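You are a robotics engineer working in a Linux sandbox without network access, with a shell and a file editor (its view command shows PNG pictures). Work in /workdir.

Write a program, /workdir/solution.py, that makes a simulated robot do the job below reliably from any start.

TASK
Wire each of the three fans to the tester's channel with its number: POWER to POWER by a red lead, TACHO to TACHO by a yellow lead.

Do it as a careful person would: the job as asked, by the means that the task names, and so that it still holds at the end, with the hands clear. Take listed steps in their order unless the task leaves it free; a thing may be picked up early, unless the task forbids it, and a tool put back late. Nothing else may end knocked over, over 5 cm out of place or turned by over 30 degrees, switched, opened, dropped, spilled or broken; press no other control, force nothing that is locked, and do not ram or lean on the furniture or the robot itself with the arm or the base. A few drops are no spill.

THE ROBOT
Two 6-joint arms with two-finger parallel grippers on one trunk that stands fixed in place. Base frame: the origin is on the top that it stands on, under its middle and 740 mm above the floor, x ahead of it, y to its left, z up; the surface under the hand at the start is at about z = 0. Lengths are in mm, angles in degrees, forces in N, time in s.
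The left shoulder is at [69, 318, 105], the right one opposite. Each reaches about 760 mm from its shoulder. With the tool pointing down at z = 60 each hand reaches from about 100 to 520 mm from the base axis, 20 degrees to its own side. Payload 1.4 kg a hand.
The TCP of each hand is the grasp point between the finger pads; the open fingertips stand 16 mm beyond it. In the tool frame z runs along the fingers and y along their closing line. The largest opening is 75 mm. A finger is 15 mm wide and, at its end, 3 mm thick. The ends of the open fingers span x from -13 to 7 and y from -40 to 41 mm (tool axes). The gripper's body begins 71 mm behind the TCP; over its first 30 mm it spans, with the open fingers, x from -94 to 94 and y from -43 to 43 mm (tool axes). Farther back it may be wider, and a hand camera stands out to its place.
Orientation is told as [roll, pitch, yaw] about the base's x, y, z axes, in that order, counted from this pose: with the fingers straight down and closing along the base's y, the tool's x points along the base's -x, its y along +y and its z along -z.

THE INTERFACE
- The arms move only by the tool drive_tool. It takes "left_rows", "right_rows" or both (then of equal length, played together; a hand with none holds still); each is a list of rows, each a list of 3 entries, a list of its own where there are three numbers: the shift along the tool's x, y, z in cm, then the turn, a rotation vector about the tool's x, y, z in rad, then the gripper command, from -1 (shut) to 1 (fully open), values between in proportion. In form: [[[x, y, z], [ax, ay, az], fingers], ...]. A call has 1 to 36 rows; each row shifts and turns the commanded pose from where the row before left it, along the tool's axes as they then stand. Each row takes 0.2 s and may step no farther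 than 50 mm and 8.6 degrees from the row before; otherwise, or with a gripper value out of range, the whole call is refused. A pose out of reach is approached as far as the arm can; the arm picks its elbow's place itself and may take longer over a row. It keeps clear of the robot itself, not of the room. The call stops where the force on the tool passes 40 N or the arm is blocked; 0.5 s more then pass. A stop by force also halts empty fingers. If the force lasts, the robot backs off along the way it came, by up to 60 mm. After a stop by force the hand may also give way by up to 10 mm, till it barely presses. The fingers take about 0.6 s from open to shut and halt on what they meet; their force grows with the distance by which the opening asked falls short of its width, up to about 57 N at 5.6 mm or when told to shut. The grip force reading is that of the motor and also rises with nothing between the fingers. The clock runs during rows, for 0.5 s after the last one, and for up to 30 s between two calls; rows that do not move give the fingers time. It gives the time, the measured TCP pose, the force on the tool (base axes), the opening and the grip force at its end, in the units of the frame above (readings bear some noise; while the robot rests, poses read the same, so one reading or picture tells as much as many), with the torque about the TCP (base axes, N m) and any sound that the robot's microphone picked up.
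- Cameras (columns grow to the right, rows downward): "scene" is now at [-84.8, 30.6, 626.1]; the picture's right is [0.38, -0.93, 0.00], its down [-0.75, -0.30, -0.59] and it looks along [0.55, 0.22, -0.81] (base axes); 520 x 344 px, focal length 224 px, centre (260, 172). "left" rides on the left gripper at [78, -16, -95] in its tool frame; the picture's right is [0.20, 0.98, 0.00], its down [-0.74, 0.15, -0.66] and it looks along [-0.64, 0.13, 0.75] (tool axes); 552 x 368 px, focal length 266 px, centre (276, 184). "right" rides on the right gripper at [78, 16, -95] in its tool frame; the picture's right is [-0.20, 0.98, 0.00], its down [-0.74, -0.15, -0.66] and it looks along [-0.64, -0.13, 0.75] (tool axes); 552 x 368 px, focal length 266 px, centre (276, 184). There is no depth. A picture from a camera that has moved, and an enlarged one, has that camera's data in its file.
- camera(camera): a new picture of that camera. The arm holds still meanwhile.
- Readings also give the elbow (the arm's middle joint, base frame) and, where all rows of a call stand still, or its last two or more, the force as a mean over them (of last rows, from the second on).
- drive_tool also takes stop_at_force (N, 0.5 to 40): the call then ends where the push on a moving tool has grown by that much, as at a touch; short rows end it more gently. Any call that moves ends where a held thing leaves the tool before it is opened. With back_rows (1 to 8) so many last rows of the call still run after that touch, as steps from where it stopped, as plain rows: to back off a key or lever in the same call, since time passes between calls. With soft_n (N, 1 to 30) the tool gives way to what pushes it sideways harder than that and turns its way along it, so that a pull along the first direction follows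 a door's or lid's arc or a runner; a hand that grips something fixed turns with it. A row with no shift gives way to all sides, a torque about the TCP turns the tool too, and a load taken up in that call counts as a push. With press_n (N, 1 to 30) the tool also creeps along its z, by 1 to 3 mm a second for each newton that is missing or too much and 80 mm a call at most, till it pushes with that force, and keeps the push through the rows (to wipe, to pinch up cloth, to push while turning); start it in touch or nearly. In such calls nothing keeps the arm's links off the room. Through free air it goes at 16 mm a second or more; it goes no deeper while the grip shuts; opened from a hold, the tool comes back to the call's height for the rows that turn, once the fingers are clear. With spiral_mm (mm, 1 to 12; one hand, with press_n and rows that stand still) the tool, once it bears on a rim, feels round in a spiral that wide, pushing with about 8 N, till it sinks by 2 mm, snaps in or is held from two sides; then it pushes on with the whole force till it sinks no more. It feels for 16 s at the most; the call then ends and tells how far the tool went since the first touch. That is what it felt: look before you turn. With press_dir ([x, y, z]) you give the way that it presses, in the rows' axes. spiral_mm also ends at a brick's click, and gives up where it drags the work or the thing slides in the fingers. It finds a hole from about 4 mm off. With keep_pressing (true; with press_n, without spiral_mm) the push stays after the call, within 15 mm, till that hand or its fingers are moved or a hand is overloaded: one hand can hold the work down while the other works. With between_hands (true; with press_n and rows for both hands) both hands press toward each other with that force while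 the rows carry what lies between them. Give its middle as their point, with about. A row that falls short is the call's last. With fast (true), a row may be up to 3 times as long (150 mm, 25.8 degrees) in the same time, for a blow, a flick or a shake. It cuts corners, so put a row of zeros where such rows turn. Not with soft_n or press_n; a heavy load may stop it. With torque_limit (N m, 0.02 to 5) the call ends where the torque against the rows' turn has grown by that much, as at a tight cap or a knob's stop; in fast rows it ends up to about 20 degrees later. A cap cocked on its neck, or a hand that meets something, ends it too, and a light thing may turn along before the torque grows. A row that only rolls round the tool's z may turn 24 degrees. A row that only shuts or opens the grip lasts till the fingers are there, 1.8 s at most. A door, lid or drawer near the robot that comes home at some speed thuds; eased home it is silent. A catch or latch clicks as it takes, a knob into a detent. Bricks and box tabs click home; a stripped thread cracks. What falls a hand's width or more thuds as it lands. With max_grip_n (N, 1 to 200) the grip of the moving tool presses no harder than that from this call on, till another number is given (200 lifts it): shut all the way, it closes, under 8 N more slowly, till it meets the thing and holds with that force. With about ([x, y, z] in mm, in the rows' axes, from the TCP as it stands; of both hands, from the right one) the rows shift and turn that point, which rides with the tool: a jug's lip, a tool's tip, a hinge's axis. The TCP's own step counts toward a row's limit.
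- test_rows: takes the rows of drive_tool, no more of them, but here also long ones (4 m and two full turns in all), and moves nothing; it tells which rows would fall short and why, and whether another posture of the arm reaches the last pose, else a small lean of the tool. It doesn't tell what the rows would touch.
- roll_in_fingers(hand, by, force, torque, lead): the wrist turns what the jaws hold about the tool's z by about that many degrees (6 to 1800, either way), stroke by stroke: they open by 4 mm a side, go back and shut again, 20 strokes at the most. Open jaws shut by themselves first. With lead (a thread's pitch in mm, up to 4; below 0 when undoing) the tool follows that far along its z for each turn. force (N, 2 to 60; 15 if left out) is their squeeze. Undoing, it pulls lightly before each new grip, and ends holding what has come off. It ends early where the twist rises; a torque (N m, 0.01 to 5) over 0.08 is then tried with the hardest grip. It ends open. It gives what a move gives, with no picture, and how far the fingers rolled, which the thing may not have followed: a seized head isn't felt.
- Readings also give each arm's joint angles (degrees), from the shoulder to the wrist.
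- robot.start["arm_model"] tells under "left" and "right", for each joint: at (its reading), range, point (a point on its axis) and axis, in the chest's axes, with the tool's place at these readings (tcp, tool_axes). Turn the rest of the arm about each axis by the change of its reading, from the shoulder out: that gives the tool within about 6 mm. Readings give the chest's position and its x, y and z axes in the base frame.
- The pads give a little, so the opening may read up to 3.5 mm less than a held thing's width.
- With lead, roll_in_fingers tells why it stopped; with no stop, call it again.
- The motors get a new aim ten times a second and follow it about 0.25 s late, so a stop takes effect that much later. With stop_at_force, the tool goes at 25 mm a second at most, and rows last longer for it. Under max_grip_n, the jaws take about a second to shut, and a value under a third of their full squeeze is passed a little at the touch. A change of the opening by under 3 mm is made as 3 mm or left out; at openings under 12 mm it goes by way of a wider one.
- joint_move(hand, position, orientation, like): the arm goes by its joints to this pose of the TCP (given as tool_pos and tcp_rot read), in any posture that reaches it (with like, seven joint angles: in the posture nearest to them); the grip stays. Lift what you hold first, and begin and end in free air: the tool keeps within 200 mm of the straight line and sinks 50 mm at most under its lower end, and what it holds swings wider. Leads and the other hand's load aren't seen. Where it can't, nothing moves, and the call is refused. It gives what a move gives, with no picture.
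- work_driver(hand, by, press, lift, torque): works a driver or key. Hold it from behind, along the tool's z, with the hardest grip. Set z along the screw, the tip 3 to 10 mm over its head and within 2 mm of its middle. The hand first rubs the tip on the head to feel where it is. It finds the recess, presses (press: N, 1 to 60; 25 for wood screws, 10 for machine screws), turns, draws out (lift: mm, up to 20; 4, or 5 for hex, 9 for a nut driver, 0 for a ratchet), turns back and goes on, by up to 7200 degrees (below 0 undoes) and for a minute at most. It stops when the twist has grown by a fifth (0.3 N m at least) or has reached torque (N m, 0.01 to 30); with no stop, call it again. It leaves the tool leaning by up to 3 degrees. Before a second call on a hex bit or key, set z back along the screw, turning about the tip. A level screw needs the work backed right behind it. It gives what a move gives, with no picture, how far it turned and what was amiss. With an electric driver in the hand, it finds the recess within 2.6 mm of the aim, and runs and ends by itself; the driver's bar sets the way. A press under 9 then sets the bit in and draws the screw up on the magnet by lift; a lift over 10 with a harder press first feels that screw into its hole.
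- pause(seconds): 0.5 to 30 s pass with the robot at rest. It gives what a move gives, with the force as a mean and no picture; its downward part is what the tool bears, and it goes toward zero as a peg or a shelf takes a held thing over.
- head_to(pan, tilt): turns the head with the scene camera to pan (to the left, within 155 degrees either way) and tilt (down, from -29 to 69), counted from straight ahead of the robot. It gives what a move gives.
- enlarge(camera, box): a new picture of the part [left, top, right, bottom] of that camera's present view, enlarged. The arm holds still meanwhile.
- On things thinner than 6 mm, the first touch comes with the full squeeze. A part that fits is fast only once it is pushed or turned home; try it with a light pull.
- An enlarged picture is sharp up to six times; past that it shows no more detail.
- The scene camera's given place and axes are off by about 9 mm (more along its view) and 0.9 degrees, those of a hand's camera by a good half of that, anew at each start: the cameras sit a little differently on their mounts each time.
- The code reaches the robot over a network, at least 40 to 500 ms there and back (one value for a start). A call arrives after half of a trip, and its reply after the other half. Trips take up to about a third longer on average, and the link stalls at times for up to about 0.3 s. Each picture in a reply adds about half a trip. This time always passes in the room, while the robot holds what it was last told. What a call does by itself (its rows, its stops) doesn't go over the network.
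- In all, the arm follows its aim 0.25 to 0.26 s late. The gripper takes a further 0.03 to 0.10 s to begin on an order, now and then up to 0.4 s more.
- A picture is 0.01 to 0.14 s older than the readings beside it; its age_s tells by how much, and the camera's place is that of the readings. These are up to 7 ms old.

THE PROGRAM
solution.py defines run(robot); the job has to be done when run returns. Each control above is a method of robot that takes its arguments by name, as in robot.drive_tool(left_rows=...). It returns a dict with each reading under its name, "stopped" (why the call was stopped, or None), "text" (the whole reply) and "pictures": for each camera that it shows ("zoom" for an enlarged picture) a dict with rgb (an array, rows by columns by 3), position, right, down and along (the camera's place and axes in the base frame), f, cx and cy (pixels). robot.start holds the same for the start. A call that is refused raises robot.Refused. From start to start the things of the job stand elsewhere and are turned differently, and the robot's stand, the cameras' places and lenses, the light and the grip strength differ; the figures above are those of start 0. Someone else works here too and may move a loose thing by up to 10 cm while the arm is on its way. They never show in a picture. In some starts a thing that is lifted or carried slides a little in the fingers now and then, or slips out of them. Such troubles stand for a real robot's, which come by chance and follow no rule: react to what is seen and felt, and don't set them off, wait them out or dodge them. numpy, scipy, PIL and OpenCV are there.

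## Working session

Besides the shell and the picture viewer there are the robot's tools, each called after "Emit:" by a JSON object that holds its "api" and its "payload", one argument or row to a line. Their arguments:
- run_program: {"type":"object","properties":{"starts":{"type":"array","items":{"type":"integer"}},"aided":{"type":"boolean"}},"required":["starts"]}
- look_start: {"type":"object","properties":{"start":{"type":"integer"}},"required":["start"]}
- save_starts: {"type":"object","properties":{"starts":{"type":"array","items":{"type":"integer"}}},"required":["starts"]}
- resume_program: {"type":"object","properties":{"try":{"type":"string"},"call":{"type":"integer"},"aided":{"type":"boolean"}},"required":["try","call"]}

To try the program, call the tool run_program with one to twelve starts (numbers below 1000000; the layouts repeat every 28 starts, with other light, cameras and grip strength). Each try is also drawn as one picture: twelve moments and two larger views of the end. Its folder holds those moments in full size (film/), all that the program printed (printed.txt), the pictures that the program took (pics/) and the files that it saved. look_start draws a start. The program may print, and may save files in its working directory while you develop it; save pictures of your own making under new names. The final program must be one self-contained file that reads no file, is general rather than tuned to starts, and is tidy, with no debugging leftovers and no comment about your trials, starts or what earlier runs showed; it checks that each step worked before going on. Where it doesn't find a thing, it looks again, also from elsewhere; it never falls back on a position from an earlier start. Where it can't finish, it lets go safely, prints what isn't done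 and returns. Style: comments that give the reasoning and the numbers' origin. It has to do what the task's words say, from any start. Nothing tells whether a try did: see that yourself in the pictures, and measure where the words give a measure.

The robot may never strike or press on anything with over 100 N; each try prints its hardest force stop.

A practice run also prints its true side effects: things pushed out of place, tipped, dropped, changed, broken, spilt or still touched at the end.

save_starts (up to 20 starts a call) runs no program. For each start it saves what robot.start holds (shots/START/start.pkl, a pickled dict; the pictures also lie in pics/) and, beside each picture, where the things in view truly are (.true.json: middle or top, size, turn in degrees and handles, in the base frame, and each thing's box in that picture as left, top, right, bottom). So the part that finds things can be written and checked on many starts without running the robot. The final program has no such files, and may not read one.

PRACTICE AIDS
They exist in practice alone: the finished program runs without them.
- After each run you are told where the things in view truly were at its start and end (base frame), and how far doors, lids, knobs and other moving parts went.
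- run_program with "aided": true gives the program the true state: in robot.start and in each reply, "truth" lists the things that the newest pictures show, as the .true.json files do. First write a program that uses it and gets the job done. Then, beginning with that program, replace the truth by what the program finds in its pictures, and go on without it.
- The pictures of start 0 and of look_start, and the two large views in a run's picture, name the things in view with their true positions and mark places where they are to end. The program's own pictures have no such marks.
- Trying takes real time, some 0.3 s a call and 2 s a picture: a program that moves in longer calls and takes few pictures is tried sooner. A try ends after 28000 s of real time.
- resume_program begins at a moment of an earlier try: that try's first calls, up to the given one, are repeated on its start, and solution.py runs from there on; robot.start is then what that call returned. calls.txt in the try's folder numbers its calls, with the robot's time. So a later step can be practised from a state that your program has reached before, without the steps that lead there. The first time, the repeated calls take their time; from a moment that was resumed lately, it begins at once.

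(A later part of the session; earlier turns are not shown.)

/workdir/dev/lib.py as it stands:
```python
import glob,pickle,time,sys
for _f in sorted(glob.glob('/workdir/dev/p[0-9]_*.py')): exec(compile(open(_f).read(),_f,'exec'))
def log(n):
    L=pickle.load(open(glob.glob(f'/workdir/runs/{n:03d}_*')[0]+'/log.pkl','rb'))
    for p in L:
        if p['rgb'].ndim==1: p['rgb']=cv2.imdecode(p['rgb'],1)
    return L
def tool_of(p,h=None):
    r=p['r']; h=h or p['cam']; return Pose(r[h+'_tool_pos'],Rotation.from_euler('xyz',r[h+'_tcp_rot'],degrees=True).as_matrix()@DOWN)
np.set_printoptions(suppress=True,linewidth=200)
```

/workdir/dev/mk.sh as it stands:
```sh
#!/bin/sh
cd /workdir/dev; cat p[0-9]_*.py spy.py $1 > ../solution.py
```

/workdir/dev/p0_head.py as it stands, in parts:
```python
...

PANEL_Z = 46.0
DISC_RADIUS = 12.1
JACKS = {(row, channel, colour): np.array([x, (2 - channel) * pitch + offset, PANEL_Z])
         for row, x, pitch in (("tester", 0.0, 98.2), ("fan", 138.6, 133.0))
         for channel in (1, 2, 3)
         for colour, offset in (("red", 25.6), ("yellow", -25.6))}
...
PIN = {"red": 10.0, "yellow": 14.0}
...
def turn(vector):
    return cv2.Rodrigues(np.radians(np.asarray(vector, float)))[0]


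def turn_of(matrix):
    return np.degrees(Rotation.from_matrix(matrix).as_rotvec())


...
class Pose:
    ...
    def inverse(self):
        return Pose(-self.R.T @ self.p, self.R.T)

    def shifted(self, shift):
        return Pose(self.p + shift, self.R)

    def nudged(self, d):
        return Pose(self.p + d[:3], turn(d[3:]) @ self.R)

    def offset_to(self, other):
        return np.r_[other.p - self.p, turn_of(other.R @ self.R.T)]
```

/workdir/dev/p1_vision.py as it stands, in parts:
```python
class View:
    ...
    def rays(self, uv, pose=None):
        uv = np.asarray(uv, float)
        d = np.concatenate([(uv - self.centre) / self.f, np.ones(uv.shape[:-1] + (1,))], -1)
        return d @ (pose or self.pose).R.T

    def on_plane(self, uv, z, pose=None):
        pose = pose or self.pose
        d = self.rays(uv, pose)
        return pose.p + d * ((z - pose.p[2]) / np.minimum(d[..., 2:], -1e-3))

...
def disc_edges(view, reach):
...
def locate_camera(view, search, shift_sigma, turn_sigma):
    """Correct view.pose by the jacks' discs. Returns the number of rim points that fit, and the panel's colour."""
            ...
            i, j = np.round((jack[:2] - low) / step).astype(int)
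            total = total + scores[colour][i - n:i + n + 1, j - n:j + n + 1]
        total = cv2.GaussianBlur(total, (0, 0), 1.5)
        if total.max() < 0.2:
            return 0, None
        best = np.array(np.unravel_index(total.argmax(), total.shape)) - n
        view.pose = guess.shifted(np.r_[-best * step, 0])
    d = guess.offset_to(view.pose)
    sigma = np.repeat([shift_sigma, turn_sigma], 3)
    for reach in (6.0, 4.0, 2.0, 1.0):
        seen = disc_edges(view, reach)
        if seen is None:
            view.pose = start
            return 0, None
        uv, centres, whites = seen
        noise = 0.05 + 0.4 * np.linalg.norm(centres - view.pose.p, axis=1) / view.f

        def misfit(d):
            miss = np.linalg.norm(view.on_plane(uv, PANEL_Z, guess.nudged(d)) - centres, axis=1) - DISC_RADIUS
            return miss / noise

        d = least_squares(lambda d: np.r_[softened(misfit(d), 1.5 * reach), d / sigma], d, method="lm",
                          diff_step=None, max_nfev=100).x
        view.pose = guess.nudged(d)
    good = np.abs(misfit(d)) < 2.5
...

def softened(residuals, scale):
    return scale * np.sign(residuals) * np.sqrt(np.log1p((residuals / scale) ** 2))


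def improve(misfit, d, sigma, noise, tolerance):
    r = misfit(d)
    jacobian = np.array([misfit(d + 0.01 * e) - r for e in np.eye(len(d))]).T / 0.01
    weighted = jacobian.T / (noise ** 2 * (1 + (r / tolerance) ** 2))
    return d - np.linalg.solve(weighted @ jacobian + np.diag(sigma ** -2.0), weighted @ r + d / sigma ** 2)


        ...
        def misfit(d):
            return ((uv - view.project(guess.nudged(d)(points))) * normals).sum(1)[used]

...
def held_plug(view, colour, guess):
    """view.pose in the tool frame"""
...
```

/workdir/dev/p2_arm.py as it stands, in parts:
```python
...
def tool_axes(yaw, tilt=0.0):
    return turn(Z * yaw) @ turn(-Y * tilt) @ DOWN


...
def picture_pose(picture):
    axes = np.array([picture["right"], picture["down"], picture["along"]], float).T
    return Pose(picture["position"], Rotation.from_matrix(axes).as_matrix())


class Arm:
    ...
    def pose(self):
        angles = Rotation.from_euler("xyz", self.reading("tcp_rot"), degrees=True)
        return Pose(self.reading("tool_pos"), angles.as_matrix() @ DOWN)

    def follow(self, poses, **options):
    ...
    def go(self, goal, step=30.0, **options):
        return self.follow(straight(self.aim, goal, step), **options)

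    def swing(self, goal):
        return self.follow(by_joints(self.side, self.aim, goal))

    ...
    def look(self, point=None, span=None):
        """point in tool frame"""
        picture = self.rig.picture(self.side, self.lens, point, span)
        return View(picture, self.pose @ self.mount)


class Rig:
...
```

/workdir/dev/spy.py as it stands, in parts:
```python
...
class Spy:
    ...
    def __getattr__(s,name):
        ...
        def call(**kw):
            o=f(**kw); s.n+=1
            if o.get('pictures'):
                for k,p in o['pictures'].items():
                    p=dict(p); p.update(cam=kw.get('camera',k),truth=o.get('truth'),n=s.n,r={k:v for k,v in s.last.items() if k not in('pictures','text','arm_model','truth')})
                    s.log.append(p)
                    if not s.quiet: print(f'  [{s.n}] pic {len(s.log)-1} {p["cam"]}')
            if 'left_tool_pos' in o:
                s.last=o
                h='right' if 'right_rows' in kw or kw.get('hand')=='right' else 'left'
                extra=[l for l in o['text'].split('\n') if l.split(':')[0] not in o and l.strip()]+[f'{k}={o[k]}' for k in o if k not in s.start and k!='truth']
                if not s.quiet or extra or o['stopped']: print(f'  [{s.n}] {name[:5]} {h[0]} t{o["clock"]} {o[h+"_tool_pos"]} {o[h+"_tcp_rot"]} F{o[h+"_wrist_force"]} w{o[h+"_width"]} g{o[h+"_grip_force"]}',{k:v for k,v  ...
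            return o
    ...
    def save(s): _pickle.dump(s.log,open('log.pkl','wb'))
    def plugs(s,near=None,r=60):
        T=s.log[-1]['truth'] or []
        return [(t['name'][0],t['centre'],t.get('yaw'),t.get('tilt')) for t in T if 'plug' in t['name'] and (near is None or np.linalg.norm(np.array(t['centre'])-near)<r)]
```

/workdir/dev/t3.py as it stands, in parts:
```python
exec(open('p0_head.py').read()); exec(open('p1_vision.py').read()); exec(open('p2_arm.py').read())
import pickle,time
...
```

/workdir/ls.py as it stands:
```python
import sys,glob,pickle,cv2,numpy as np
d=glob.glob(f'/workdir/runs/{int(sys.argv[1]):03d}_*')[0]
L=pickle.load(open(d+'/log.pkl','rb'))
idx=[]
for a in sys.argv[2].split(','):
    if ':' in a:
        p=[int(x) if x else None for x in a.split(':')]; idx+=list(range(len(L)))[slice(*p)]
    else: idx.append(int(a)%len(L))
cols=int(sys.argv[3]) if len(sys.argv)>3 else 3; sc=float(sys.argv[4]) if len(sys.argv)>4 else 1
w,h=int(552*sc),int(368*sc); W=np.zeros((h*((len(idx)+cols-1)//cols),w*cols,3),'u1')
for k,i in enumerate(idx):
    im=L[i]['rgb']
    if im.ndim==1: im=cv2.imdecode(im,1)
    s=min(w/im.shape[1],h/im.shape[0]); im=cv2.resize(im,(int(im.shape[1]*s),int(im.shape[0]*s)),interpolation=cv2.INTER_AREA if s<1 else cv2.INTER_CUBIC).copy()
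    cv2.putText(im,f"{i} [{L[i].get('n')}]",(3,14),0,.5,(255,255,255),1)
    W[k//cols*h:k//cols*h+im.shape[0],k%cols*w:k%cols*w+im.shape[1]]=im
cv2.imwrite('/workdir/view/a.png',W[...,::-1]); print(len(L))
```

```bash
cd /workdir/dev; cat > e7.py <<'E'
def run(robot):
    spy=Spy(robot); rig=Rig(spy); L,R=rig.arms['left'],rig.arms['right']
    L.opening=0; L.aim=Pose([270.27,167.3,125.57],tool_axes(0,25))
    try:
        R.swing(Pose([260,-60,130],tool_axes(90,35)))
        ST=Pose([275.7,192.9,0],np.eye(3)); jack=JACKS['tester',2,'yellow']; col='yellow'
        hold=Pose([2,-3,30],turn(Y*25))
        def measure():
            nonlocal hold
            v=L.look([0,0,15],70); v.pose=L.mount; h,q=held_plug(v,col,hold); 
            v=L.look(); g=v.pose=ST.inverse()@v.pose; n,_=locate_camera(v,30,10,3)
            if q>.7: hold=h
            T=v.pose@L.mount.inverse(); P=T@hold
            print('hold',hold.p.round(1),turn_of(hold.R).round(1),round(q,2),'n',n,'tip',(P(Z*PIN[col])-jack).round(1),'axis',np.degrees(P.R[:2,2]).round(1),'cam',g.offset_to(v.pose).round(1),spy.plugs(L.pose.p))
            return T,P
        def side():
            v=R.look(R.pose.inverse()(ST(jack)+[0,0,15]),90)
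        for gap in (15,6,6,3,3,3):
            T,P=measure()
            goal=Pose(jack+Z*(PIN[col]+gap),tool_axes(0,0))@hold.inverse()
            L.go(L.aim@(T.inverse()@goal),step=5)
        T,P=measure(); side()
        d=hold.R[:,2].tolist()
        L.follow([L.aim]*10,press_n=10,press_dir=d); measure(); side(); print(rig.reply['text'])
        L.follow([L.aim]*10,press_n=25,press_dir=d,spiral_mm=4); measure(); side(); print(rig.reply['text'])
    finally: spy.save()
E
./mk.sh e7.py
```

```text
(no output)
```

Emit:
{"api": "resume_program", "payload": {
  "try": "010_start0",
  "call": 52,
  "aided": true
}}

```text
start 0: the program ran to its end; ended at 88 s after 32 calls; force stops 0; side effects: ri yellow0 b is still touched; ri yellow0 is still touched; picture: runs/011_start0/film.png
truly, at the start (base frame, mm): red test lead middle [261.0, 489.0, 3.0]; red plug middle [183.0, 420.0, 7.0], turned -115.0 degrees; red plug middle [223.0, 393.0, 7.0], turned -114.0 degrees; red test lead middle [355.0, -164.0, 3.0]; red plug middle [345.0, -62.0, 7.0], turned -94.0 degrees; red plug middle [393.0, -68.0, 7.0], turned -81.0 degrees; red test lead middle [441.0, 520.0, 4.0]; red plug middle [475.0, 422.0, 7.0], turned -154.0 degrees; red plug middle [517.0, 450.0, 7.0], turned -96.0 degrees; yellow test lead middle [178.0, -107.0, 3.0]; yellow plug middle [184.0, -2.0, 7.0], turned -105.0 degrees; yellow plug middle [230.0, -16.0, 7.0], turned -113.0 degrees; yellow test lead middle [424.0, 562.0, 4.0]; yellow plug middle [364.0, 476.0, 7.0], turned -108.0 degrees; yellow plug middle [412.0, 455.0, 7.0], turned -38.0 degrees; yellow test lead middle [468.0, -138.0, 3.0]
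truly, at the end (base frame, mm): red test lead middle [261.0, 489.0, 3.0]; red plug middle [183.0, 420.0, 7.0], turned -115.0 degrees; red plug middle [223.0, 393.0, 7.0], turned -114.0 degrees; red test lead middle [355.0, -164.0, 3.0]; red plug middle [345.0, -62.0, 7.0], turned -87.0 degrees; red plug middle [393.0, -68.0, 7.0], turned -81.0 degrees; red test lead middle [441.0, 520.0, 4.0]; yellow test lead middle [340.0, 108.0, 69.0]; yellow plug middle [260.0, 16.0, 12.0], turned 109.0 degrees; yellow plug middle [277.0, 169.0, 57.0], turned 0.0 degrees; yellow test lead middle [424.0, 562.0, 4.0]; yellow plug middle [364.0, 476.0, 7.0], turned -108.0 degrees; yellow plug middle [412.0, 455.0, 7.0], turned -38.0 degrees; yellow test lead middle [468.0, -138.0, 3.0]; yellow plug middle [477.0, -33.0, 7.0], turned 72.0 degrees; yellow plug middle [523.0, -48.0, 7.0], turned -115.0 degrees
 107.3, 35.7]
left_elbow: [16.0, 334.0, 358.1]
right_tool_pos: [257.2, -63.2, 134.8]
right_tcp_rot: [1.5, -34.4, 89.2]
right_wrist_force: [1.3, 1.3, -0.3]
right_mean force: [1.18, 0.45, 0.61]
right_ft_torque: [-0.07, 0.02, 0.0]
right_width: 74.9
right_grip_force: 0.1
right_joint angles: [41.8, -7.2, 0.0, 111.5, 51.9, 64.3, -42.4]
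right_elbow: [50.0, -309.1, 367.0]
left joints allow a turn about the tool's z of: [170.0, -80.0]
chest position: [-0.1, 0.0, 105.0]
chest axes: [[1.0, 0.0, 0.0001], [0.0, 1.0, 0.0001], [-0.0001, -0.0001, 1.0]]
head pan, tilt: [22.1, 53.6]
  [29] drive l t87.4 [270.0, 170.1, 76.0] [1.1, -25.9, 0.4] F[-0.2, -0.1, -2.1] w13.0 g56.7 {'press_n': 25, 'press_dir': [0.4282431724663115, 0.003608976669403939, 0.9036563287685141], 'spiral_mm': 4} stopped in row 10 (left hand): it sank and bears again, or is held from two sides; the commanded pose is now the measured one ['left_mean force=[-3.4, 0.4, 11.5]', 'right_mean force=[1.11, 0.39, 0.52]', "left joints allow a turn about the tool's z of=[170.0, -80.0]", 'the left tool went since the first touch=[0.6, 0.2, -5.1]', 'heard=snap', 'stopped in row 10 (left hand)=it sank and bears again, or is held from two sides; the commanded pose is now the measured one']
  [30] pic 20 left
  [31] pic 21 left
hold [ 1.2 -3.7 32.9] [-0.  25.4  0.9] 0.22 n 443 tip [  2.3   0.2 -15.3] axis [ 0.5 -0.2] cam [-5.6  4.2 -0.6 -1.4  0.1 -0.8] [('y', [277.0, 169.0, 57.0], 0.0, 0)]
  [32] pic 22 right
clock: 87.4
left_tool_pos: [270.0, 170.1, 76.0]
left_tcp_rot: [1.1, -25.9, 0.4]
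left_wrist_force: [-0.2, -0.1, -2.1]
left_mean force: [-3.4, 0.4, 11.5]
left_ft_torque: [0.02, 0.04, 0.02]
left_width: 13.0
left_grip_force: 56.7
left_joint angles: [37.0, -16.0, 0.0, 129.9, 45.6, 106.3, 34.6]
left_elbow: [18.2, 332.1, 359.0]
right_tool_pos: [257.1, -63.3, 134.5]
right_tcp_rot: [1.5, -34.4, 89.2]
right_wrist_force: [-1.4, 0.0, -1.1]
right_mean force: [1.11, 0.39, 0.52]
right_ft_torque: [0.07, 0.01, -0.01]
right_width: 74.9
right_grip_force: 0.0
right_joint angles: [41.7, -7.2, 0.0, 111.5, 51.9, 64.3, -42.4]
right_elbow: [50.0, -309.1, 367.0]
left joints allow a turn about the tool's z of: [170.0, -80.0]
the left tool went since the first touch: [0.6, 0.2, -5.1]
chest position: [-0.1, 0.0, 105.0]
chest axes: [[1.0, 0.0, 0.0], [0.0, 1.0, 0.0], [0.0, 0.0, 1.0]]
head pan, tilt: [22.1, 53.6]
heard: snap
stopped in row 10 (left hand): it sank and bears again, or is held from two sides; the commanded pose is now the measured one
```

```bash
cd /workdir; grep -E '^(hold|  \[[0-9]+\] (dr|jo))' runs/011_start0/printed.txt | sed "s/\"[a-z]* joints allow[^\"]*\"//" | cut -c1-420; python ls.py 11 14:23
```

```text
  [3] drive r t65.5 [257.6, -63.4, 135.2] [1.3, -34.3, 89.3] F[2.7, 1.2, 1.9] w74.9 g0.1   []
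hold [ 1.7 -3.8 32.1] [-0.2 24.8  0.2] 0.96 n 494 tip [ 0.4 -2.6 31.7] axis [-0.1 -1.3] cam [-5.3  5.  -1.5 -1.4  0.1 -0.6] [('y', [276.0, 167.0, 104.0], -1.0, 2)]
  [6] drive l t67.6 [268.5, 169.0, 109.5] [1.0, -25.0, -0.1] F[0.8, -0.9, 2.3] w13.0 g57.2   []
hold [ 1.7 -3.8 32. ] [-0.2 24.5  0.3] 0.96 n 490 tip [-0.4 -0.1 18. ] axis [ 0.3 -0.2] cam [-5.2  4.8 -1.1 -1.4  0.2 -0.6] [('y', [275.0, 169.0, 90.0], 0.0, 1)]
  [9] drive l t69.6 [268.7, 169.0, 98.0] [1.4, -24.7, 0.5] F[-0.1, -0.2, 0.8] w13.0 g56.5   []
hold [ 1.6 -3.8 32.3] [-0.2 24.9  0.5] 0.96 n 466 tip [-0.3  0.2  6.6] axis [-0.3  0.2] cam [-5.4  4.6 -0.8 -1.4  0.1 -0.6] [('y', [275.0, 169.0, 79.0], 0.0, 1)]
  [12] drive l t71.1 [268.6, 169.6, 96.8] [1.5, -24.7, 0.6] F[-1.0, -0.8, 0.8] w13.0 g56.7   []
hold [ 1.4 -3.8 32.4] [-0.2 24.8  0.6] 0.97 n 460 tip [-0.3  0.4  5.1] axis [-0.3  0.2] cam [-5.5  4.5 -0.8 -1.4  0.1 -0.7] [('y', [275.0, 169.0, 78.0], 0.0, 1)]
  [15] drive l t72.7 [269.3, 169.4, 93.9] [1.3, -24.9, 0.7] F[0.7, -1.4, 1.2] w13.0 g57.0   []
hold [ 1.2 -3.7 32.9] [-0.1 25.4  0.7] 0.97 n 460 tip [ 0.8 -0.2  2. ] axis [-0.6 -0. ] cam [-5.6  4.3 -1.  -1.4  0.1 -0.8] [('y', [276.0, 169.0, 75.0], 0.0, 1)]
  [18] drive l t74.2 [268.5, 170.7, 94.4] [1.3, -25.6, 0.8] F[2.7, -3.3, -0.1] w13.0 g56.7   []
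hold [ 1.2 -3.7 33. ] [-0.  25.5  0.8] 0.97 n 457 tip [0.7 1.  2.7] axis [ 0. -0.] cam [-5.4  4.2 -0.7 -1.4  0.1 -0.8] [('y', [276.0, 170.0, 75.0], 0.0, 0)]
  [21] drive l t75.8 [267.9, 168.8, 94.7] [1.2, -25.7, 0.6] F[1.3, 0.9, -1.9] w13.0 g57.4   []
hold [ 1.2 -3.7 32.9] [-0.  25.4  0.9] 0.99 n 463 tip [ 0.3 -0.5  3. ] axis [0.4 0. ] cam [-5.4  3.3 -1.3 -1.3 -0.1 -0.3] [('y', [275.0, 168.0, 76.0], 1.0, 0)]
  [25] drive l t79.4 [269.3, 169.6, 81.0] [1.3, -26.7, 0.9] F[-1.7, -0.8, 9.1] w13.0 g56.7 {'press_n': 10, 'press_dir': [0.4282431724663115, 0.003608976669403939, 0.9036563287685141]}  ['left_mean force=[-0.72, -0.72, 7.89]', 'right_mean force=[1.18, 0.45, 0.61]', ]
hold [ 1.2 -3.7 32.9] [-0.  25.4  0.9] 0.14 n 452 tip [  2.3   0.2 -10.1] axis [1.2 0. ] cam [-5.4  4.3 -0.6 -1.3  0.1 -0.8] [('y', [277.0, 169.0, 62.0], 1.0, 1)]
  [29] drive l t87.4 [270.0, 170.1, 76.0] [1.1, -25.9, 0.4] F[-0.2, -0.1, -2.1] w13.0 g56.7 {'press_n': 25, 'press_dir': [0.4282431724663115, 0.003608976669403939, 0.9036563287685141], 'spiral_mm': 4} stopped in row 10 (left hand): it sank and bears again, or is held from two sides; the commanded pose is now the measured one ['left_mean force=[-3.4, 0.4, 11.5]', 'right_mean force=[1.11, 0.39, 0.52]', , 'the left tool
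hold [ 1.2 -3.7 32.9] [-0.  25.4  0.9] 0.22 n 443 tip [  2.3   0.2 -15.3] axis [ 0.5 -0.2] cam [-5.6  4.2 -0.6 -1.4  0.1 -0.8] [('y', [277.0, 169.0, 57.0], 0.0, 0)]
23
```

View /workdir/view/a.png

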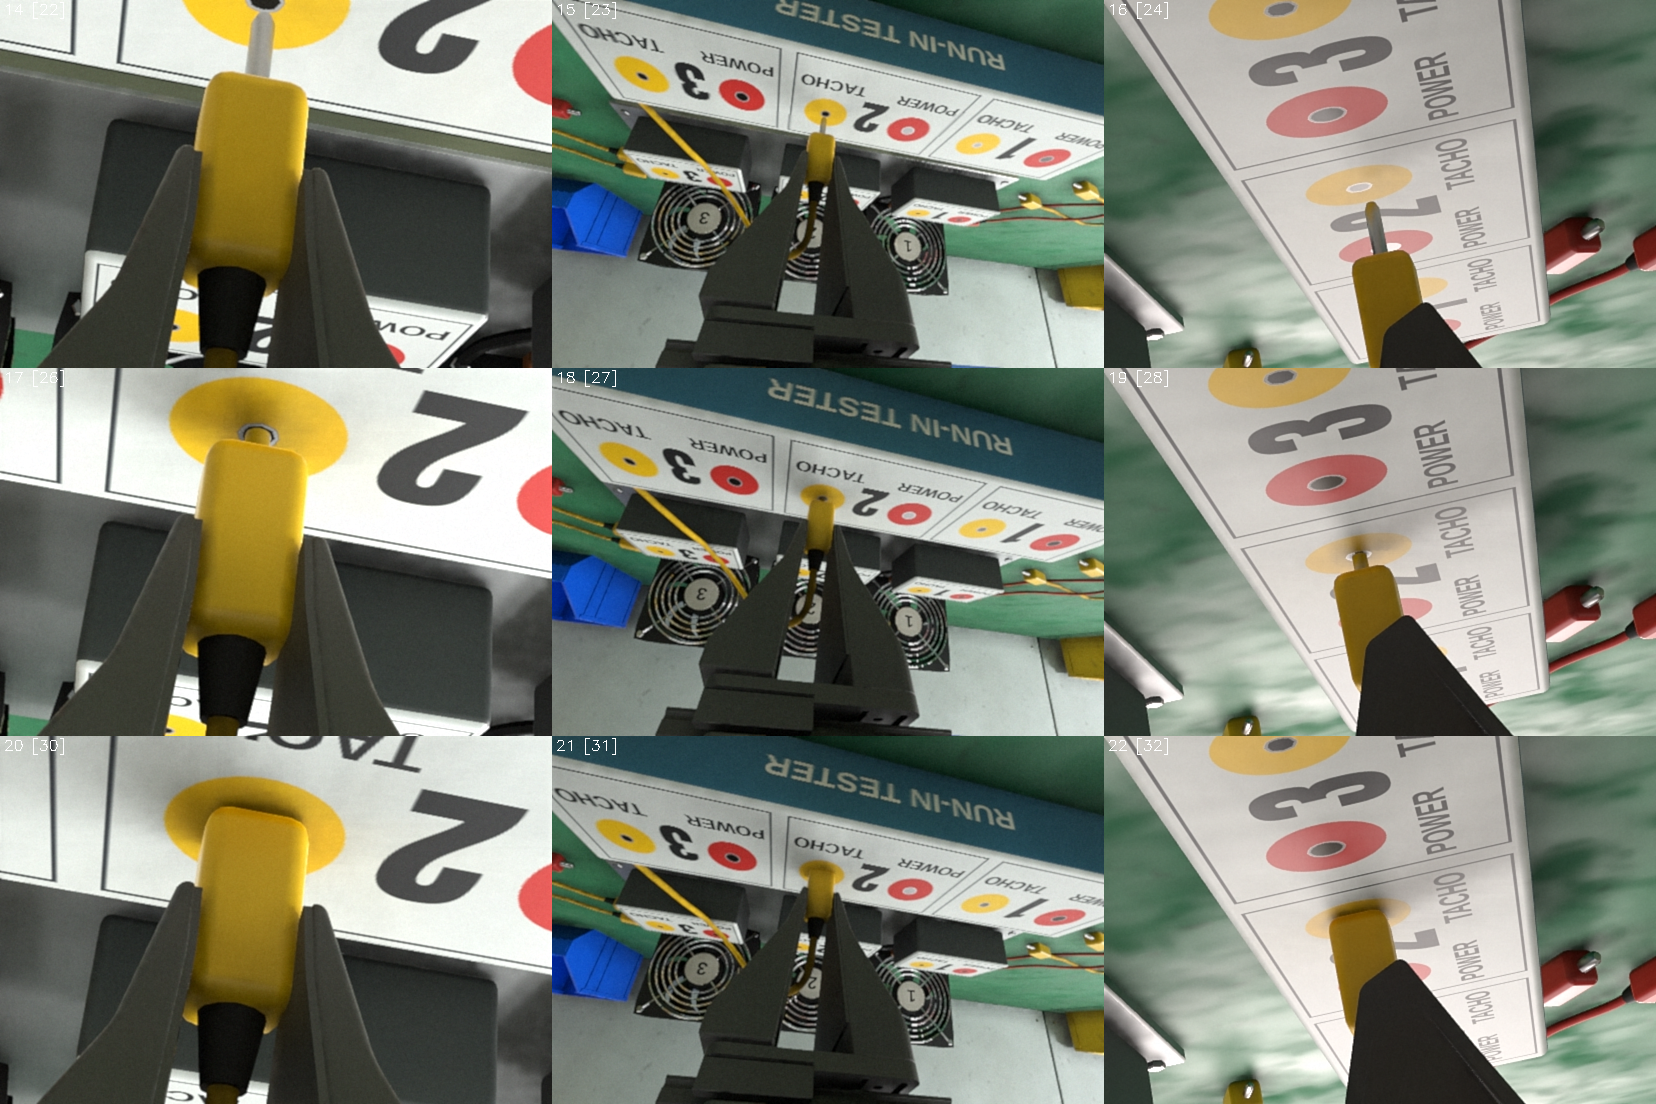

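```bash
cd /workdir/dev; cat > t1.py <<'E'
exec(open('lib.py').read())
ST=Pose([275.7,192.9,0],np.eye(3))
V=[]
for i,p in enumerate(log(5)[:14]+[log(11)[k] for k in (3,5,7,15)]):
    g=ST.inverse()@picture_pose(p); v=View(p,g)
    n,w=locate_camera(v,30,10,3)
    uv,c,_=disc_edges(v,1)
    r=np.linalg.norm(v.on_plane(uv,PANEL_Z)-c,axis=1)-DISC_RADIUS
    print(i,n,len(uv),w.round(),g.offset_to(v.pose).round(1),r.mean().round(2),r.std().round(2))
    V.append((v,uv,c))
def res(x):
    rad,half,halff,pf,row,dz,dy,bias=x[:8]; out=[]; pt=100
    for k,(v,uv,c) in enumerate(V):
        P=v.pose.nudged(x[8+6*k:14+6*k]); fan=c[:,0]>50
        ch=np.round(c[:,1]/np.where(fan,133,98.2)); s=np.sign(c[:,1]-ch*np.where(fan,133,98.2))
        cc=np.c_[fan*row,ch*np.where(fan,pf,pt)+s*np.where(fan,halff,half)+fan*dy,PANEL_Z+fan*dz]
        d=v.rays(uv,P); Q=P.p+d*((cc[:,2]-P.p[2])/d[:,2])[:,None]; px=np.linalg.norm(cc-v.pose.p,axis=1)/v.f
        out.append((np.linalg.norm(Q-cc,axis=1)-rad-bias*px)/(0.05+.4*px))
    return np.concatenate(out)
x=np.r_[12.3,26,26,135.5,141,0,0,0,np.zeros(6*len(V))]
for sc in (10,1):
    s=least_squares(res,x,loss='cauchy',f_scale=sc,max_nfev=40); x=s.x; print(s.x[:8].round(2),s.fun.std())
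E
python t1.py
```

```text
0 576 576 [194. 202. 199.] [ 0.9 -0.  -4.5  0.  -1.1  0.3] -0.14 0.13
1 338 338 [203. 207. 203.] [-6.1 -0.2 -4.3 -1.2 -1.2 -0.3] -0.32 0.25
2 214 214 [213. 218. 213.] [-8.6  1.7 -5.4 -1.6 -1.9 -0.2] -0.19 0.12
3 272 272 [206. 211. 206.] [-8.7  5.3 -6.3 -1.7 -1.8 -0.3] -0.07 0.17
4 192 192 [213. 218. 213.] [-6.4  8.3 -6.  -1.7 -1.  -0.5] -0.04 0.17
5 237 237 [209. 214. 209.] [-8.7  3.9 -3.2 -1.5 -0.6 -0.8] -0.0 0.06
6 385 385 [244. 249. 244.] [-9.6  0.7  0.6 -1.5 -0.7 -0.3] -0.08 0.22
7 374 374 [221. 227. 221.] [ 0.2  3.  -2.8 -1.4  0.2 -0. ] -0.23 0.29
8 192 192 [218. 223. 217.] [-7.9  1.5 -4.4 -1.4 -1.5 -1. ] -0.01 0.09
9 276 276 [199. 204. 199.] [-7.7  4.5 -3.2 -1.4 -0.9 -0.7] -0.0 0.09
10 169 169 [189. 194. 189.] [-3.9  7.7 -3.2 -1.3 -0.3 -0.6] 0.0 0.13
11 485 486 [198. 203. 197.] [-6.   3.4 -1.1 -1.5 -0.3 -0.7] -0.08 0.27
12 225 225 [216. 221. 216.] [-6.2  3.4 -1.2 -1.6 -0.3 -0.7] 0.05 0.14
13 489 489 [219. 224. 218.] [-5.5  3.9 -1.1 -1.5 -0.3 -0.5] -0.1 0.26
14 494 500 [218. 223. 217.] [-5.6  4.5 -1.9 -1.4  0.  -0.6] -0.12 0.39
15 489 498 [214. 219. 213.] [-5.1  4.2 -1.7 -1.4  0.1 -0.6] -0.06 0.43
16 467 478 [221. 226. 219.] [-5.3  4.  -1.2 -1.4  0.1 -0.7] -0.02 0.41
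17 463 474 [215. 219. 214.] [-5.   4.1 -1.2 -1.4  0.1 -0.6] -0.0 0.42
[ 12.56  26.    26.07 135.36 140.67   0.21  -0.02  -0.39] 0.5769162907092412
[ 12.61  26.    26.06 135.33 140.62   0.69  -0.06  -0.42] 0.584818315308133
```

```bash
cd /workdir/dev; tail -2 ../runs/011_start0/calls.txt; python - <<'E'
s=open('p0_head.py').read()
s=s.replace('PANEL_Z = 46.0','PANEL_Z = 45.0').replace('12.1','12.55').replace('98.2','100.0').replace('138.6, 133.0','140.6, 135.3').replace('25.6','26.0')
open('p0_head.py','w').write(s)
s=open('p1_vision.py').read()
s=s.replace('''        noise = 0.05 + 0.4 * np.linalg.norm(centres - view.pose.p, axis=1) / view.f
''','''        pixel = np.linalg.norm(centres - view.pose.p, axis=1) / view.f
        noise = 0.05 + 0.4 * pixel
''').replace('''            return miss / noise

        d = least_squares(lambda d: np.r_[softened(misfit(d), 1.5 * reach), d / sigma], d, method="lm",
                          diff_step=None, max_nfev=100).x
''','''            return (miss + 0.4 * pixel) / noise

        for tolerance in (8, 4, 2, 1.5):
            d = improve(misfit, d, sigma, 3.0, tolerance * reach)
''').replace('''def softened(residuals, scale):
    return scale * np.sign(residuals) * np.sqrt(np.log1p((residuals / scale) ** 2))


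''','').replace('sigma = np.repeat([shift_sigma, turn_sigma], 3)','sigma = np.repeat([shift_sigma, turn_sigma], 3).astype(float)')
open('p1_vision.py','w').write(s)
s=open('spy.py').read()
s=s.replace("for k in o if k not in s.start and k!='truth']","for k in o if k not in s.start and k!='truth' and 'allow' not in k and not k.startswith('stopped') and ('mean' not in k or h in k)]")
s=s.replace("{k:v for k,v in kw.items() if 'rows' not in k}","{k:v for k,v in kw.items() if 'rows' not in k and k!='press_dir'}").replace("if not s.quiet: print(f'  [{s.n}] pic","if s.quiet is None: print(f'  [{s.n}] pic")
open('spy.py','w').write(s)
E
cat > e8.py <<'E'
def run(robot):
    spy=Spy(robot); rig=Rig(spy); L,R=rig.arms['left'],rig.arms['right']
    L.opening=0
    try:
        ST=Pose([275.7,192.9,0],np.eye(3)); jack=JACKS['tester',2,'yellow']; col='yellow'
        hold=Pose([1.7,-3.8,32.1],turn(Y*24.8))
        def measure(show=True,fit=False):
            nonlocal hold
            q=0
            if fit:
                v=L.look([0,0,15],70); v.pose=L.mount; h,q=held_plug(v,col,hold)
                if q>.7: hold=h
            v=L.look(); g=v.pose=ST.inverse()@v.pose; n,_=locate_camera(v,30,10,3)
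            T=v.pose@L.mount.inverse(); P=T@hold
            if show: print('hold',hold.p.round(1),turn_of(hold.R).round(1),round(q,2),'n',n,'tip',(P(Z*PIN[col])-jack).round(1),'axis',np.degrees(P.R[:2,2]).round(1),spy.plugs(L.pose.p))
            return T,P
        measure()
        for i in range(8):
            L.go(L.aim.shifted(Z*5)); measure()
        d=hold.R[:,2].tolist()
        for off,tilt,spiral in (([1.5,0,0],[0,0,0],0),([0,3,0],[0,0,0],0),([-3.5,0,0],[0,0,0],4),([0,0,0],[0,6,0],0),([0,0,0],[6,0,0],0),([0,0,0],[0,-12,0],0)):
            print('TEST',off,tilt,spiral); spy.quiet=True
            for k,gap in enumerate((20,8,4,3,3)):
                T,P=measure(False,k==1)
                goal=Pose(jack+off+Z*gap,turn(tilt)@tool_axes(0,0))@Pose(-Z*PIN[col],np.eye(3))@hold.inverse()
                L.go(L.aim@(T.inverse()@goal),step=5)
            measure(); spy.quiet=False
            L.follow([L.aim]*10,press_n=25,press_dir=hold.R[:,2].tolist(),**({'spiral_mm':spiral} if spiral else {})); measure()
            L.aim=L.pose
            L.go(L.aim.shifted(Z*45),step=5); measure(True,True)
    finally: spy.save()
E
./mk.sh e8.py
```

```text
83 87.9 s camera
84 88.2 s enlarge
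```

Emit:
{"api": "resume_program", "payload": {
  "try": "011_start0",
  "call": 84,
  "aided": true
}}

```text
start 0: the program ran to its end; ended at 185 s after 121 calls; force stops 0; side effects: ri yellow0 b is still touched; ri yellow0 is still touched; picture: runs/012_start0/film.png
truly, at the start (base frame, mm): red test lead middle [261.0, 489.0, 3.0]; red plug middle [183.0, 420.0, 7.0], turned -115.0 degrees; red plug middle [223.0, 393.0, 7.0], turned -114.0 degrees; red test lead middle [355.0, -164.0, 3.0]; red plug middle [345.0, -62.0, 7.0], turned -94.0 degrees; red plug middle [393.0, -68.0, 7.0], turned -81.0 degrees; red test lead middle [441.0, 520.0, 4.0]; red plug middle [475.0, 422.0, 7.0], turned -154.0 degrees; red plug middle [517.0, 450.0, 7.0], turned -96.0 degrees; yellow test lead middle [178.0, -107.0, 3.0]; yellow plug middle [184.0, -2.0, 7.0], turned -105.0 degrees; yellow plug middle [230.0, -16.0, 7.0], turned -113.0 degrees; yellow test lead middle [424.0, 562.0, 4.0]; yellow plug middle [364.0, 476.0, 7.0], turned -108.0 degrees; yellow plug middle [412.0, 455.0, 7.0], turned -38.0 degrees; yellow test lead middle [468.0, -138.0, 3.0]
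truly, at the end (base frame, mm): red test lead middle [261.0, 489.0, 3.0]; red plug middle [183.0, 420.0, 7.0], turned -115.0 degrees; red plug middle [223.0, 393.0, 7.0], turned -114.0 degrees; red test lead middle [355.0, -164.0, 3.0]; red plug middle [345.0, -62.0, 7.0], turned -87.0 degrees; red plug middle [393.0, -68.0, 7.0], turned -81.0 degrees; red test lead middle [441.0, 520.0, 4.0]; yellow test lead middle [332.0, 107.0, 88.0]; yellow plug middle [261.0, 15.0, 11.0], turned 109.0 degrees; yellow plug middle [277.0, 169.0, 84.0], turned 0.0 degrees; yellow test lead middle [424.0, 562.0, 4.0]; yellow plug middle [364.0, 476.0, 7.0], turned -108.0 degrees; yellow plug middle [412.0, 455.0, 7.0], turned -38.0 degrees; yellow test lead middle [468.0, -138.0, 3.0]; yellow plug middle [477.0, -33.0, 7.0], turned 72.0 degrees; yellow plug middle [523.0, -48.0, 7.0], turned -115.0 degrees
, or is held from two sides; the commanded pose is now the measured one ['left_mean force=[-1.26, -0.39, 11.14]', 'the left tool went since the first touch=[-0.7, 0.4, -9.3]', 'heard=snap']
hold [ 1.8 -3.1 32. ] [-0.5 25.   0.3] 0 n 441 tip [ -0.2  -0.2 -13.2] axis [ 2.2 -0.5] [('y', [277.0, 169.0, 57.0], 0.0, 1)]
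  [68] drive l t140.7 [269.6, 170.0, 116.1] [0.8, -26.9, 0.2] F[-0.2, 1.4, -2.6] w13.0 g56.9   ['heard=pop']
hold [ 1.9 -3.  32. ] [-0.6 25.6  0.3] 0.97 n 489 tip [-0.8  0.2 26.6] axis [1.1 0. ] [('y', [277.0, 169.0, 97.0], 0.0, 0)]
TEST [0, 0, 0] [0, 6, 0] 0
hold [ 1.9 -3.  32.1] [-0.5 25.9  0.4] 0 n 470 tip [-0.2  0.1  1.8] axis [-6.2 -0.1] [('y', [280.0, 169.0, 72.0], 1.0, 7)]
  [83] drive l t151.8 [272.4, 169.9, 79.7] [0.2, -21.9, 0.7] F[-4.0, 2.4, 18.8] w13.0 g56.7 {'press_n': 25}  ['left_mean force=[-1.62, 0.97, 17.7]']
hold [ 1.9 -3.  32.1] [-0.5 25.9  0.4] 0 n 449 tip [-0.8 -0.2 -7.9] axis [-3.7 -0.9] [('y', [279.0, 169.0, 63.0], 0.0, 5)]
  [85] drive l t154.6 [273.0, 169.4, 83.1] [1.7, -19.7, 0.7] F[-1.8, 3.7, -17.0] w13.0 g57.0   
hold [ 1.9 -3.  32.1] [-0.5 25.9  0.4] 0.12 n 460 tip [-1.8  0.1 -7.7] axis [-6.2  0.6] [('y', [279.0, 169.0, 63.0], 1.0, 6)]
TEST [0, 0, 0] [6, 0, 0] 0
hold [ 1.3 -3.2 32.2] [-0.3 23.7  0.2] 0 n 463 tip [-0.4  1.4  0.9] axis [-0.2  6.2] [('y', [278.0, 168.0, 71.0], 0.0, 6)]
  [100] drive l t166.9 [269.7, 167.6, 79.3] [6.4, -25.2, -2.6] F[-6.4, -0.7, 22.5] w13.0 g57.3 {'press_n': 25}  ['left_mean force=[-3.82, -2.28, 17.82]']
hold [ 1.3 -3.2 32.2] [-0.3 23.7  0.2] 0 n 440 tip [-0.5  0.2 -7.4] axis [1.9 4.3] [('y', [277.0, 167.0, 63.0], -1.0, 4)]
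  [102] drive l t169.7 [271.5, 166.4, 83.1] [7.2, -22.9, -2.2] F[-2.4, 2.4, -12.1] w13.0 g57.0   
hold [ 1.3 -3.2 32.2] [-0.3 23.7  0.2] 0.1 n 455 tip [-0.8  0.3 -7.2] axis [-0.8  5.4] [('y', [278.0, 167.0, 63.0], 0.0, 6)]
TEST [0, 0, 0] [0, -12, 0] 0
hold [ 1.  -3.2 32.9] [-0.1 24.6  0.2] 0 n 478 tip [-0.3  0.5  2. ] axis [11.8  0.2] [('y', [272.0, 169.0, 72.0], 0.0, 12)]
  [117] drive l t181.8 [262.0, 170.4, 80.4] [1.7, -36.7, -1.7] F[-11.6, -0.2, 23.3] w13.0 g57.2 {'press_n': 25}  ['left_mean force=[-9.32, -0.95, 18.99]']
hold [ 1.  -3.2 32.9] [-0.1 24.6  0.2] 0 n 457 tip [ 0.5 -0.2 -4.5] axis [12.3 -0.4] [('y', [272.0, 169.0, 66.0], -2.0, 12)]
  [119] drive l t184.7 [266.7, 170.0, 101.3] [1.1, -36.4, -0.1] F[-3.0, 0.8, -2.3] w13.0 g57.2   
hold [ 1.3 -3.2 32.3] [-0.3 24.1  0.2] 0.95 n 504 tip [ 3.9 -0.4 13.8] axis [12.  -0.1] [('y', [277.0, 169.0, 84.0], 0.0, 11)]
```

```bash
cd /workdir; cut -c1-330 runs/012_start0/printed.txt
```

```text
hold [ 1.7 -3.8 32.1] [ 0.  24.8  0. ] 0 n 440 tip [ -0.5  -0.8 -13.3] axis [ 1.1 -0.4] [('y', [277.0, 169.0, 57.0], 0.0, 0)]
  [4] drive l t90.2 [269.9, 169.8, 76.3] [1.1, -26.0, 0.3] F[-0.7, 1.5, -5.2] w13.0 g57.0   
hold [ 1.7 -3.8 32.1] [ 0.  24.8  0. ] 0 n 438 tip [ -0.5  -0.8 -13.3] axis [ 1.1 -0.4] [('y', [277.0, 169.0, 57.0], 0.0, 0)]
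  [6] drive l t91.4 [270.0, 170.3, 77.2] [1.1, -25.9, 0.4] F[-1.3, 1.2, -10.0] w13.0 g57.0   
hold [ 1.7 -3.8 32.1] [ 0.  24.8  0. ] 0 n 440 tip [ -0.5  -0.8 -12.6] axis [ 1.  -0.4] [('y', [277.0, 169.0, 58.0], 0.0, 0)]
  [8] drive l t92.6 [270.2, 169.0, 78.8] [1.7, -25.2, 0.1] F[1.0, 0.9, -10.7] w13.0 g56.1   
hold [ 1.7 -3.8 32.1] [ 0.  24.8  0. ] 0 n 451 tip [ -0.6  -0.8 -11.3] axis [0.3 0.1] [('y', [277.0, 169.0, 59.0], 0.0, 1)]
  [10] drive l t93.8 [270.6, 169.4, 88.4] [1.5, -25.4, 0.2] F[0.2, -1.3, -3.7] w13.0 g56.8   ['heard=pop']
hold [ 1.7 -3.8 32.1] [ 0.  24.8  0. ] 0 n 450 tip [-0.5 -0.9 -1.5] axis [0.4 0. ] [('y', [277.0, 169.0, 69.0], 0.0, 1)]
  [12] drive l t95.1 [270.7, 169.7, 98.0] [1.3, -25.7, 0.3] F[-0.4, 0.7, -2.0] w13.0 g57.5   
hold [ 1.7 -3.8 32.1] [ 0.  24.8  0. ] 0 n 473 tip [-0.3 -0.9  8.4] axis [ 0.8 -0.3] [('y', [277.0, 169.0, 79.0], 0.0, 0)]
  [14] drive l t96.3 [270.1, 169.7, 102.4] [1.4, -25.6, 0.2] F[0.3, -0.7, -1.5] w13.0 g56.9   
hold [ 1.7 -3.8 32.1] [ 0.  24.8  0. ] 0 n 480 tip [-0.6 -0.7 12.7] axis [ 0.7 -0.2] [('y', [277.0, 169.0, 83.0], 0.0, 0)]
  [16] drive l t97.5 [270.3, 170.0, 108.1] [1.3, -25.6, 0.3] F[2.1, -3.3, 1.2] w13.0 g57.2   
hold [ 1.7 -3.8 32.1] [ 0.  24.8  0. ] 0 n 486 tip [-0.6 -0.7 18.5] axis [ 0.7 -0.2] [('y', [277.0, 169.0, 89.0], 0.0, 0)]
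  [18] drive l t98.7 [269.9, 169.5, 112.8] [1.4, -25.6, 0.2] F[0.2, 0.7, -2.3] w13.0 g56.8   
hold [ 1.7 -3.8 32.1] [ 0.  24.8  0. ] 0 n 490 tip [-0.9 -0.4 23.3] axis [ 0.7 -0.1] [('y', [277.0, 169.0, 94.0], 0.0, 1)]
TEST [1.5, 0, 0] [0, 0, 0] 0
hold [ 1.8 -3.2 31.9] [-0.4 24.9  0.2] 0 n 459 tip [1.6 0.2 2.6] axis [-0. -0.] [('y', [280.0, 169.0, 73.0], 0.0, 1)]
  [32] drive l t109.1 [272.8, 169.9, 86.4] [-0.3, -26.7, 0.8] F[-6.7, 1.4, 25.4] w13.0 g56.5 {'press_n': 25}  ['left_mean force=[-4.48, 0.82, 18.98]']
hold [ 1.8 -3.2 31.9] [-0.4 24.9  0.2] 0 n 464 tip [ 3.2 -0.9  0.7] axis [ 2.3 -1.6] [('y', [280.0, 169.0, 71.0], 0.0, 2)]
  [34] drive l t112.0 [274.5, 169.1, 101.4] [0.8, -25.4, 0.5] F[-2.2, 0.8, -1.7] w13.0 g57.2   
hold [ 1.8 -3.1 31.9] [-0.4 24.8  0.2] 0.97 n 487 tip [ 3.4 -1.1 12.1] axis [ 0.5 -0.2] [('y', [281.0, 168.0, 82.0], 0.0, 1)]
TEST [0, 3, 0] [0, 0, 0] 0
hold [ 1.8 -3.1 32. ] [-0.5 24.9  0.3] 0 n 457 tip [-0.2  3.7  2.3] axis [-0. -0.] [('y', [278.0, 173.0, 73.0], 0.0, 1)]
  [49] drive l t122.8 [270.6, 173.9, 86.7] [0.2, -26.6, 0.5] F[-5.7, 1.1, 24.5] w13.0 g57.5 {'press_n': 25}  ['left_mean force=[-4.19, 0.63, 19.91]']
hold [ 1.8 -3.1 32. ] [-0.5 24.9  0.3] 0 n 453 tip [0.8 3.1 0.7] axis [ 2.1 -1. ] [('y', [278.0, 173.0, 71.0], 0.0, 1)]
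  [51] drive l t125.7 [272.8, 173.2, 103.2] [1.0, -25.5, 0.4] F[-2.3, 0.8, -2.2] w13.0 g57.2   
hold [ 1.8 -3.1 32. ] [-0.5 25.   0.3] 0.97 n 483 tip [ 1.6  3.  13.6] axis [0.4 0.1] [('y', [279.0, 172.0, 84.0], 0.0, 1)]
TEST [-3.5, 0, 0] [0, 0, 0] 4
hold [ 1.8 -3.1 32. ] [-0.5 25.   0.3] 0 n 447 tip [-3.6 -0.3  2.2] axis [0.1 0.2] [('y', [274.0, 169.0, 72.0], 0.0, 1)]
  [66] drive l t137.9 [269.2, 170.4, 75.9] [0.4, -27.3, 0.4] F[-1.1, -0.5, -0.8] w13.0 g57.0 {'press_n': 25, 'spiral_mm': 4} stopped in row 10 (left hand): it sank and bears again, or is held from two sides; the commanded pose is now the measured one ['left_mean force=[-1.26, -0.39, 11.14]', 'the left tool went since the first t
hold [ 1.8 -3.1 32. ] [-0.5 25.   0.3] 0 n 441 tip [ -0.2  -0.2 -13.2] axis [ 2.2 -0.5] [('y', [277.0, 169.0, 57.0], 0.0, 1)]
  [68] drive l t140.7 [269.6, 170.0, 116.1] [0.8, -26.9, 0.2] F[-0.2, 1.4, -2.6] w13.0 g56.9   ['heard=pop']
hold [ 1.9 -3.  32. ] [-0.6 25.6  0.3] 0.97 n 489 tip [-0.8  0.2 26.6] axis [1.1 0. ] [('y', [277.0, 169.0, 97.0], 0.0, 0)]
TEST [0, 0, 0] [0, 6, 0] 0
hold [ 1.9 -3.  32.1] [-0.5 25.9  0.4] 0 n 470 tip [-0.2  0.1  1.8] axis [-6.2 -0.1] [('y', [280.0, 169.0, 72.0], 1.0, 7)]
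  [83] drive l t151.8 [272.4, 169.9, 79.7] [0.2, -21.9, 0.7] F[-4.0, 2.4, 18.8] w13.0 g56.7 {'press_n': 25}  ['left_mean force=[-1.62, 0.97, 17.7]']
hold [ 1.9 -3.  32.1] [-0.5 25.9  0.4] 0 n 449 tip [-0.8 -0.2 -7.9] axis [-3.7 -0.9] [('y', [279.0, 169.0, 63.0], 0.0, 5)]
  [85] drive l t154.6 [273.0, 169.4, 83.1] [1.7, -19.7, 0.7] F[-1.8, 3.7, -17.0] w13.0 g57.0   
hold [ 1.9 -3.  32.1] [-0.5 25.9  0.4] 0.12 n 460 tip [-1.8  0.1 -7.7] axis [-6.2  0.6] [('y', [279.0, 169.0, 63.0], 1.0, 6)]
TEST [0, 0, 0] [6, 0, 0] 0
hold [ 1.3 -3.2 32.2] [-0.3 23.7  0.2] 0 n 463 tip [-0.4  1.4  0.9] axis [-0.2  6.2] [('y', [278.0, 168.0, 71.0], 0.0, 6)]
  [100] drive l t166.9 [269.7, 167.6, 79.3] [6.4, -25.2, -2.6] F[-6.4, -0.7, 22.5] w13.0 g57.3 {'press_n': 25}  ['left_mean force=[-3.82, -2.28, 17.82]']
hold [ 1.3 -3.2 32.2] [-0.3 23.7  0.2] 0 n 440 tip [-0.5  0.2 -7.4] axis [1.9 4.3] [('y', [277.0, 167.0, 63.0], -1.0, 4)]
  [102] drive l t169.7 [271.5, 166.4, 83.1] [7.2, -22.9, -2.2] F[-2.4, 2.4, -12.1] w13.0 g57.0   
hold [ 1.3 -3.2 32.2] [-0.3 23.7  0.2] 0.1 n 455 tip [-0.8  0.3 -7.2] axis [-0.8  5.4] [('y', [278.0, 167.0, 63.0], 0.0, 6)]
TEST [0, 0, 0] [0, -12, 0] 0
hold [ 1.  -3.2 32.9] [-0.1 24.6  0.2] 0 n 478 tip [-0.3  0.5  2. ] axis [11.8  0.2] [('y', [272.0, 169.0, 72.0], 0.0, 12)]
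  [117] drive l t181.8 [262.0, 170.4, 80.4] [1.7, -36.7, -1.7] F[-11.6, -0.2, 23.3] w13.0 g57.2 {'press_n': 25}  ['left_mean force=[-9.32, -0.95, 18.99]']
hold [ 1.  -3.2 32.9] [-0.1 24.6  0.2] 0 n 457 tip [ 0.5 -0.2 -4.5] axis [12.3 -0.4] [('y', [272.0, 169.0, 66.0], -2.0, 12)]
  [119] drive l t184.7 [266.7, 170.0, 101.3] [1.1, -36.4, -0.1] F[-3.0, 0.8, -2.3] w13.0 g57.2   
hold [ 1.3 -3.2 32.3] [-0.3 24.1  0.2] 0.95 n 504 tip [ 3.9 -0.4 13.8] axis [12.  -0.1] [('y', [277.0, 169.0, 84.0], 0.0, 11)]
```

```bash
cd /workdir; python - <<'E'
import pickle,cv2,numpy as np
T=[]
for i in range(0,28,2):
    d=pickle.load(open(f'shots/{i}/start.pkl','rb')); h='left' if i%4 else 'right'
    T.append(d['pictures'][h]['rgb'][60:300,70:480])
T+= [T[0]*0]*2
cv2.imwrite('view/a.png',np.vstack([np.hstack(T[i:i+4]) for i in range(0,16,4)])[...,::-1])
E
```

```text
(no output)
```

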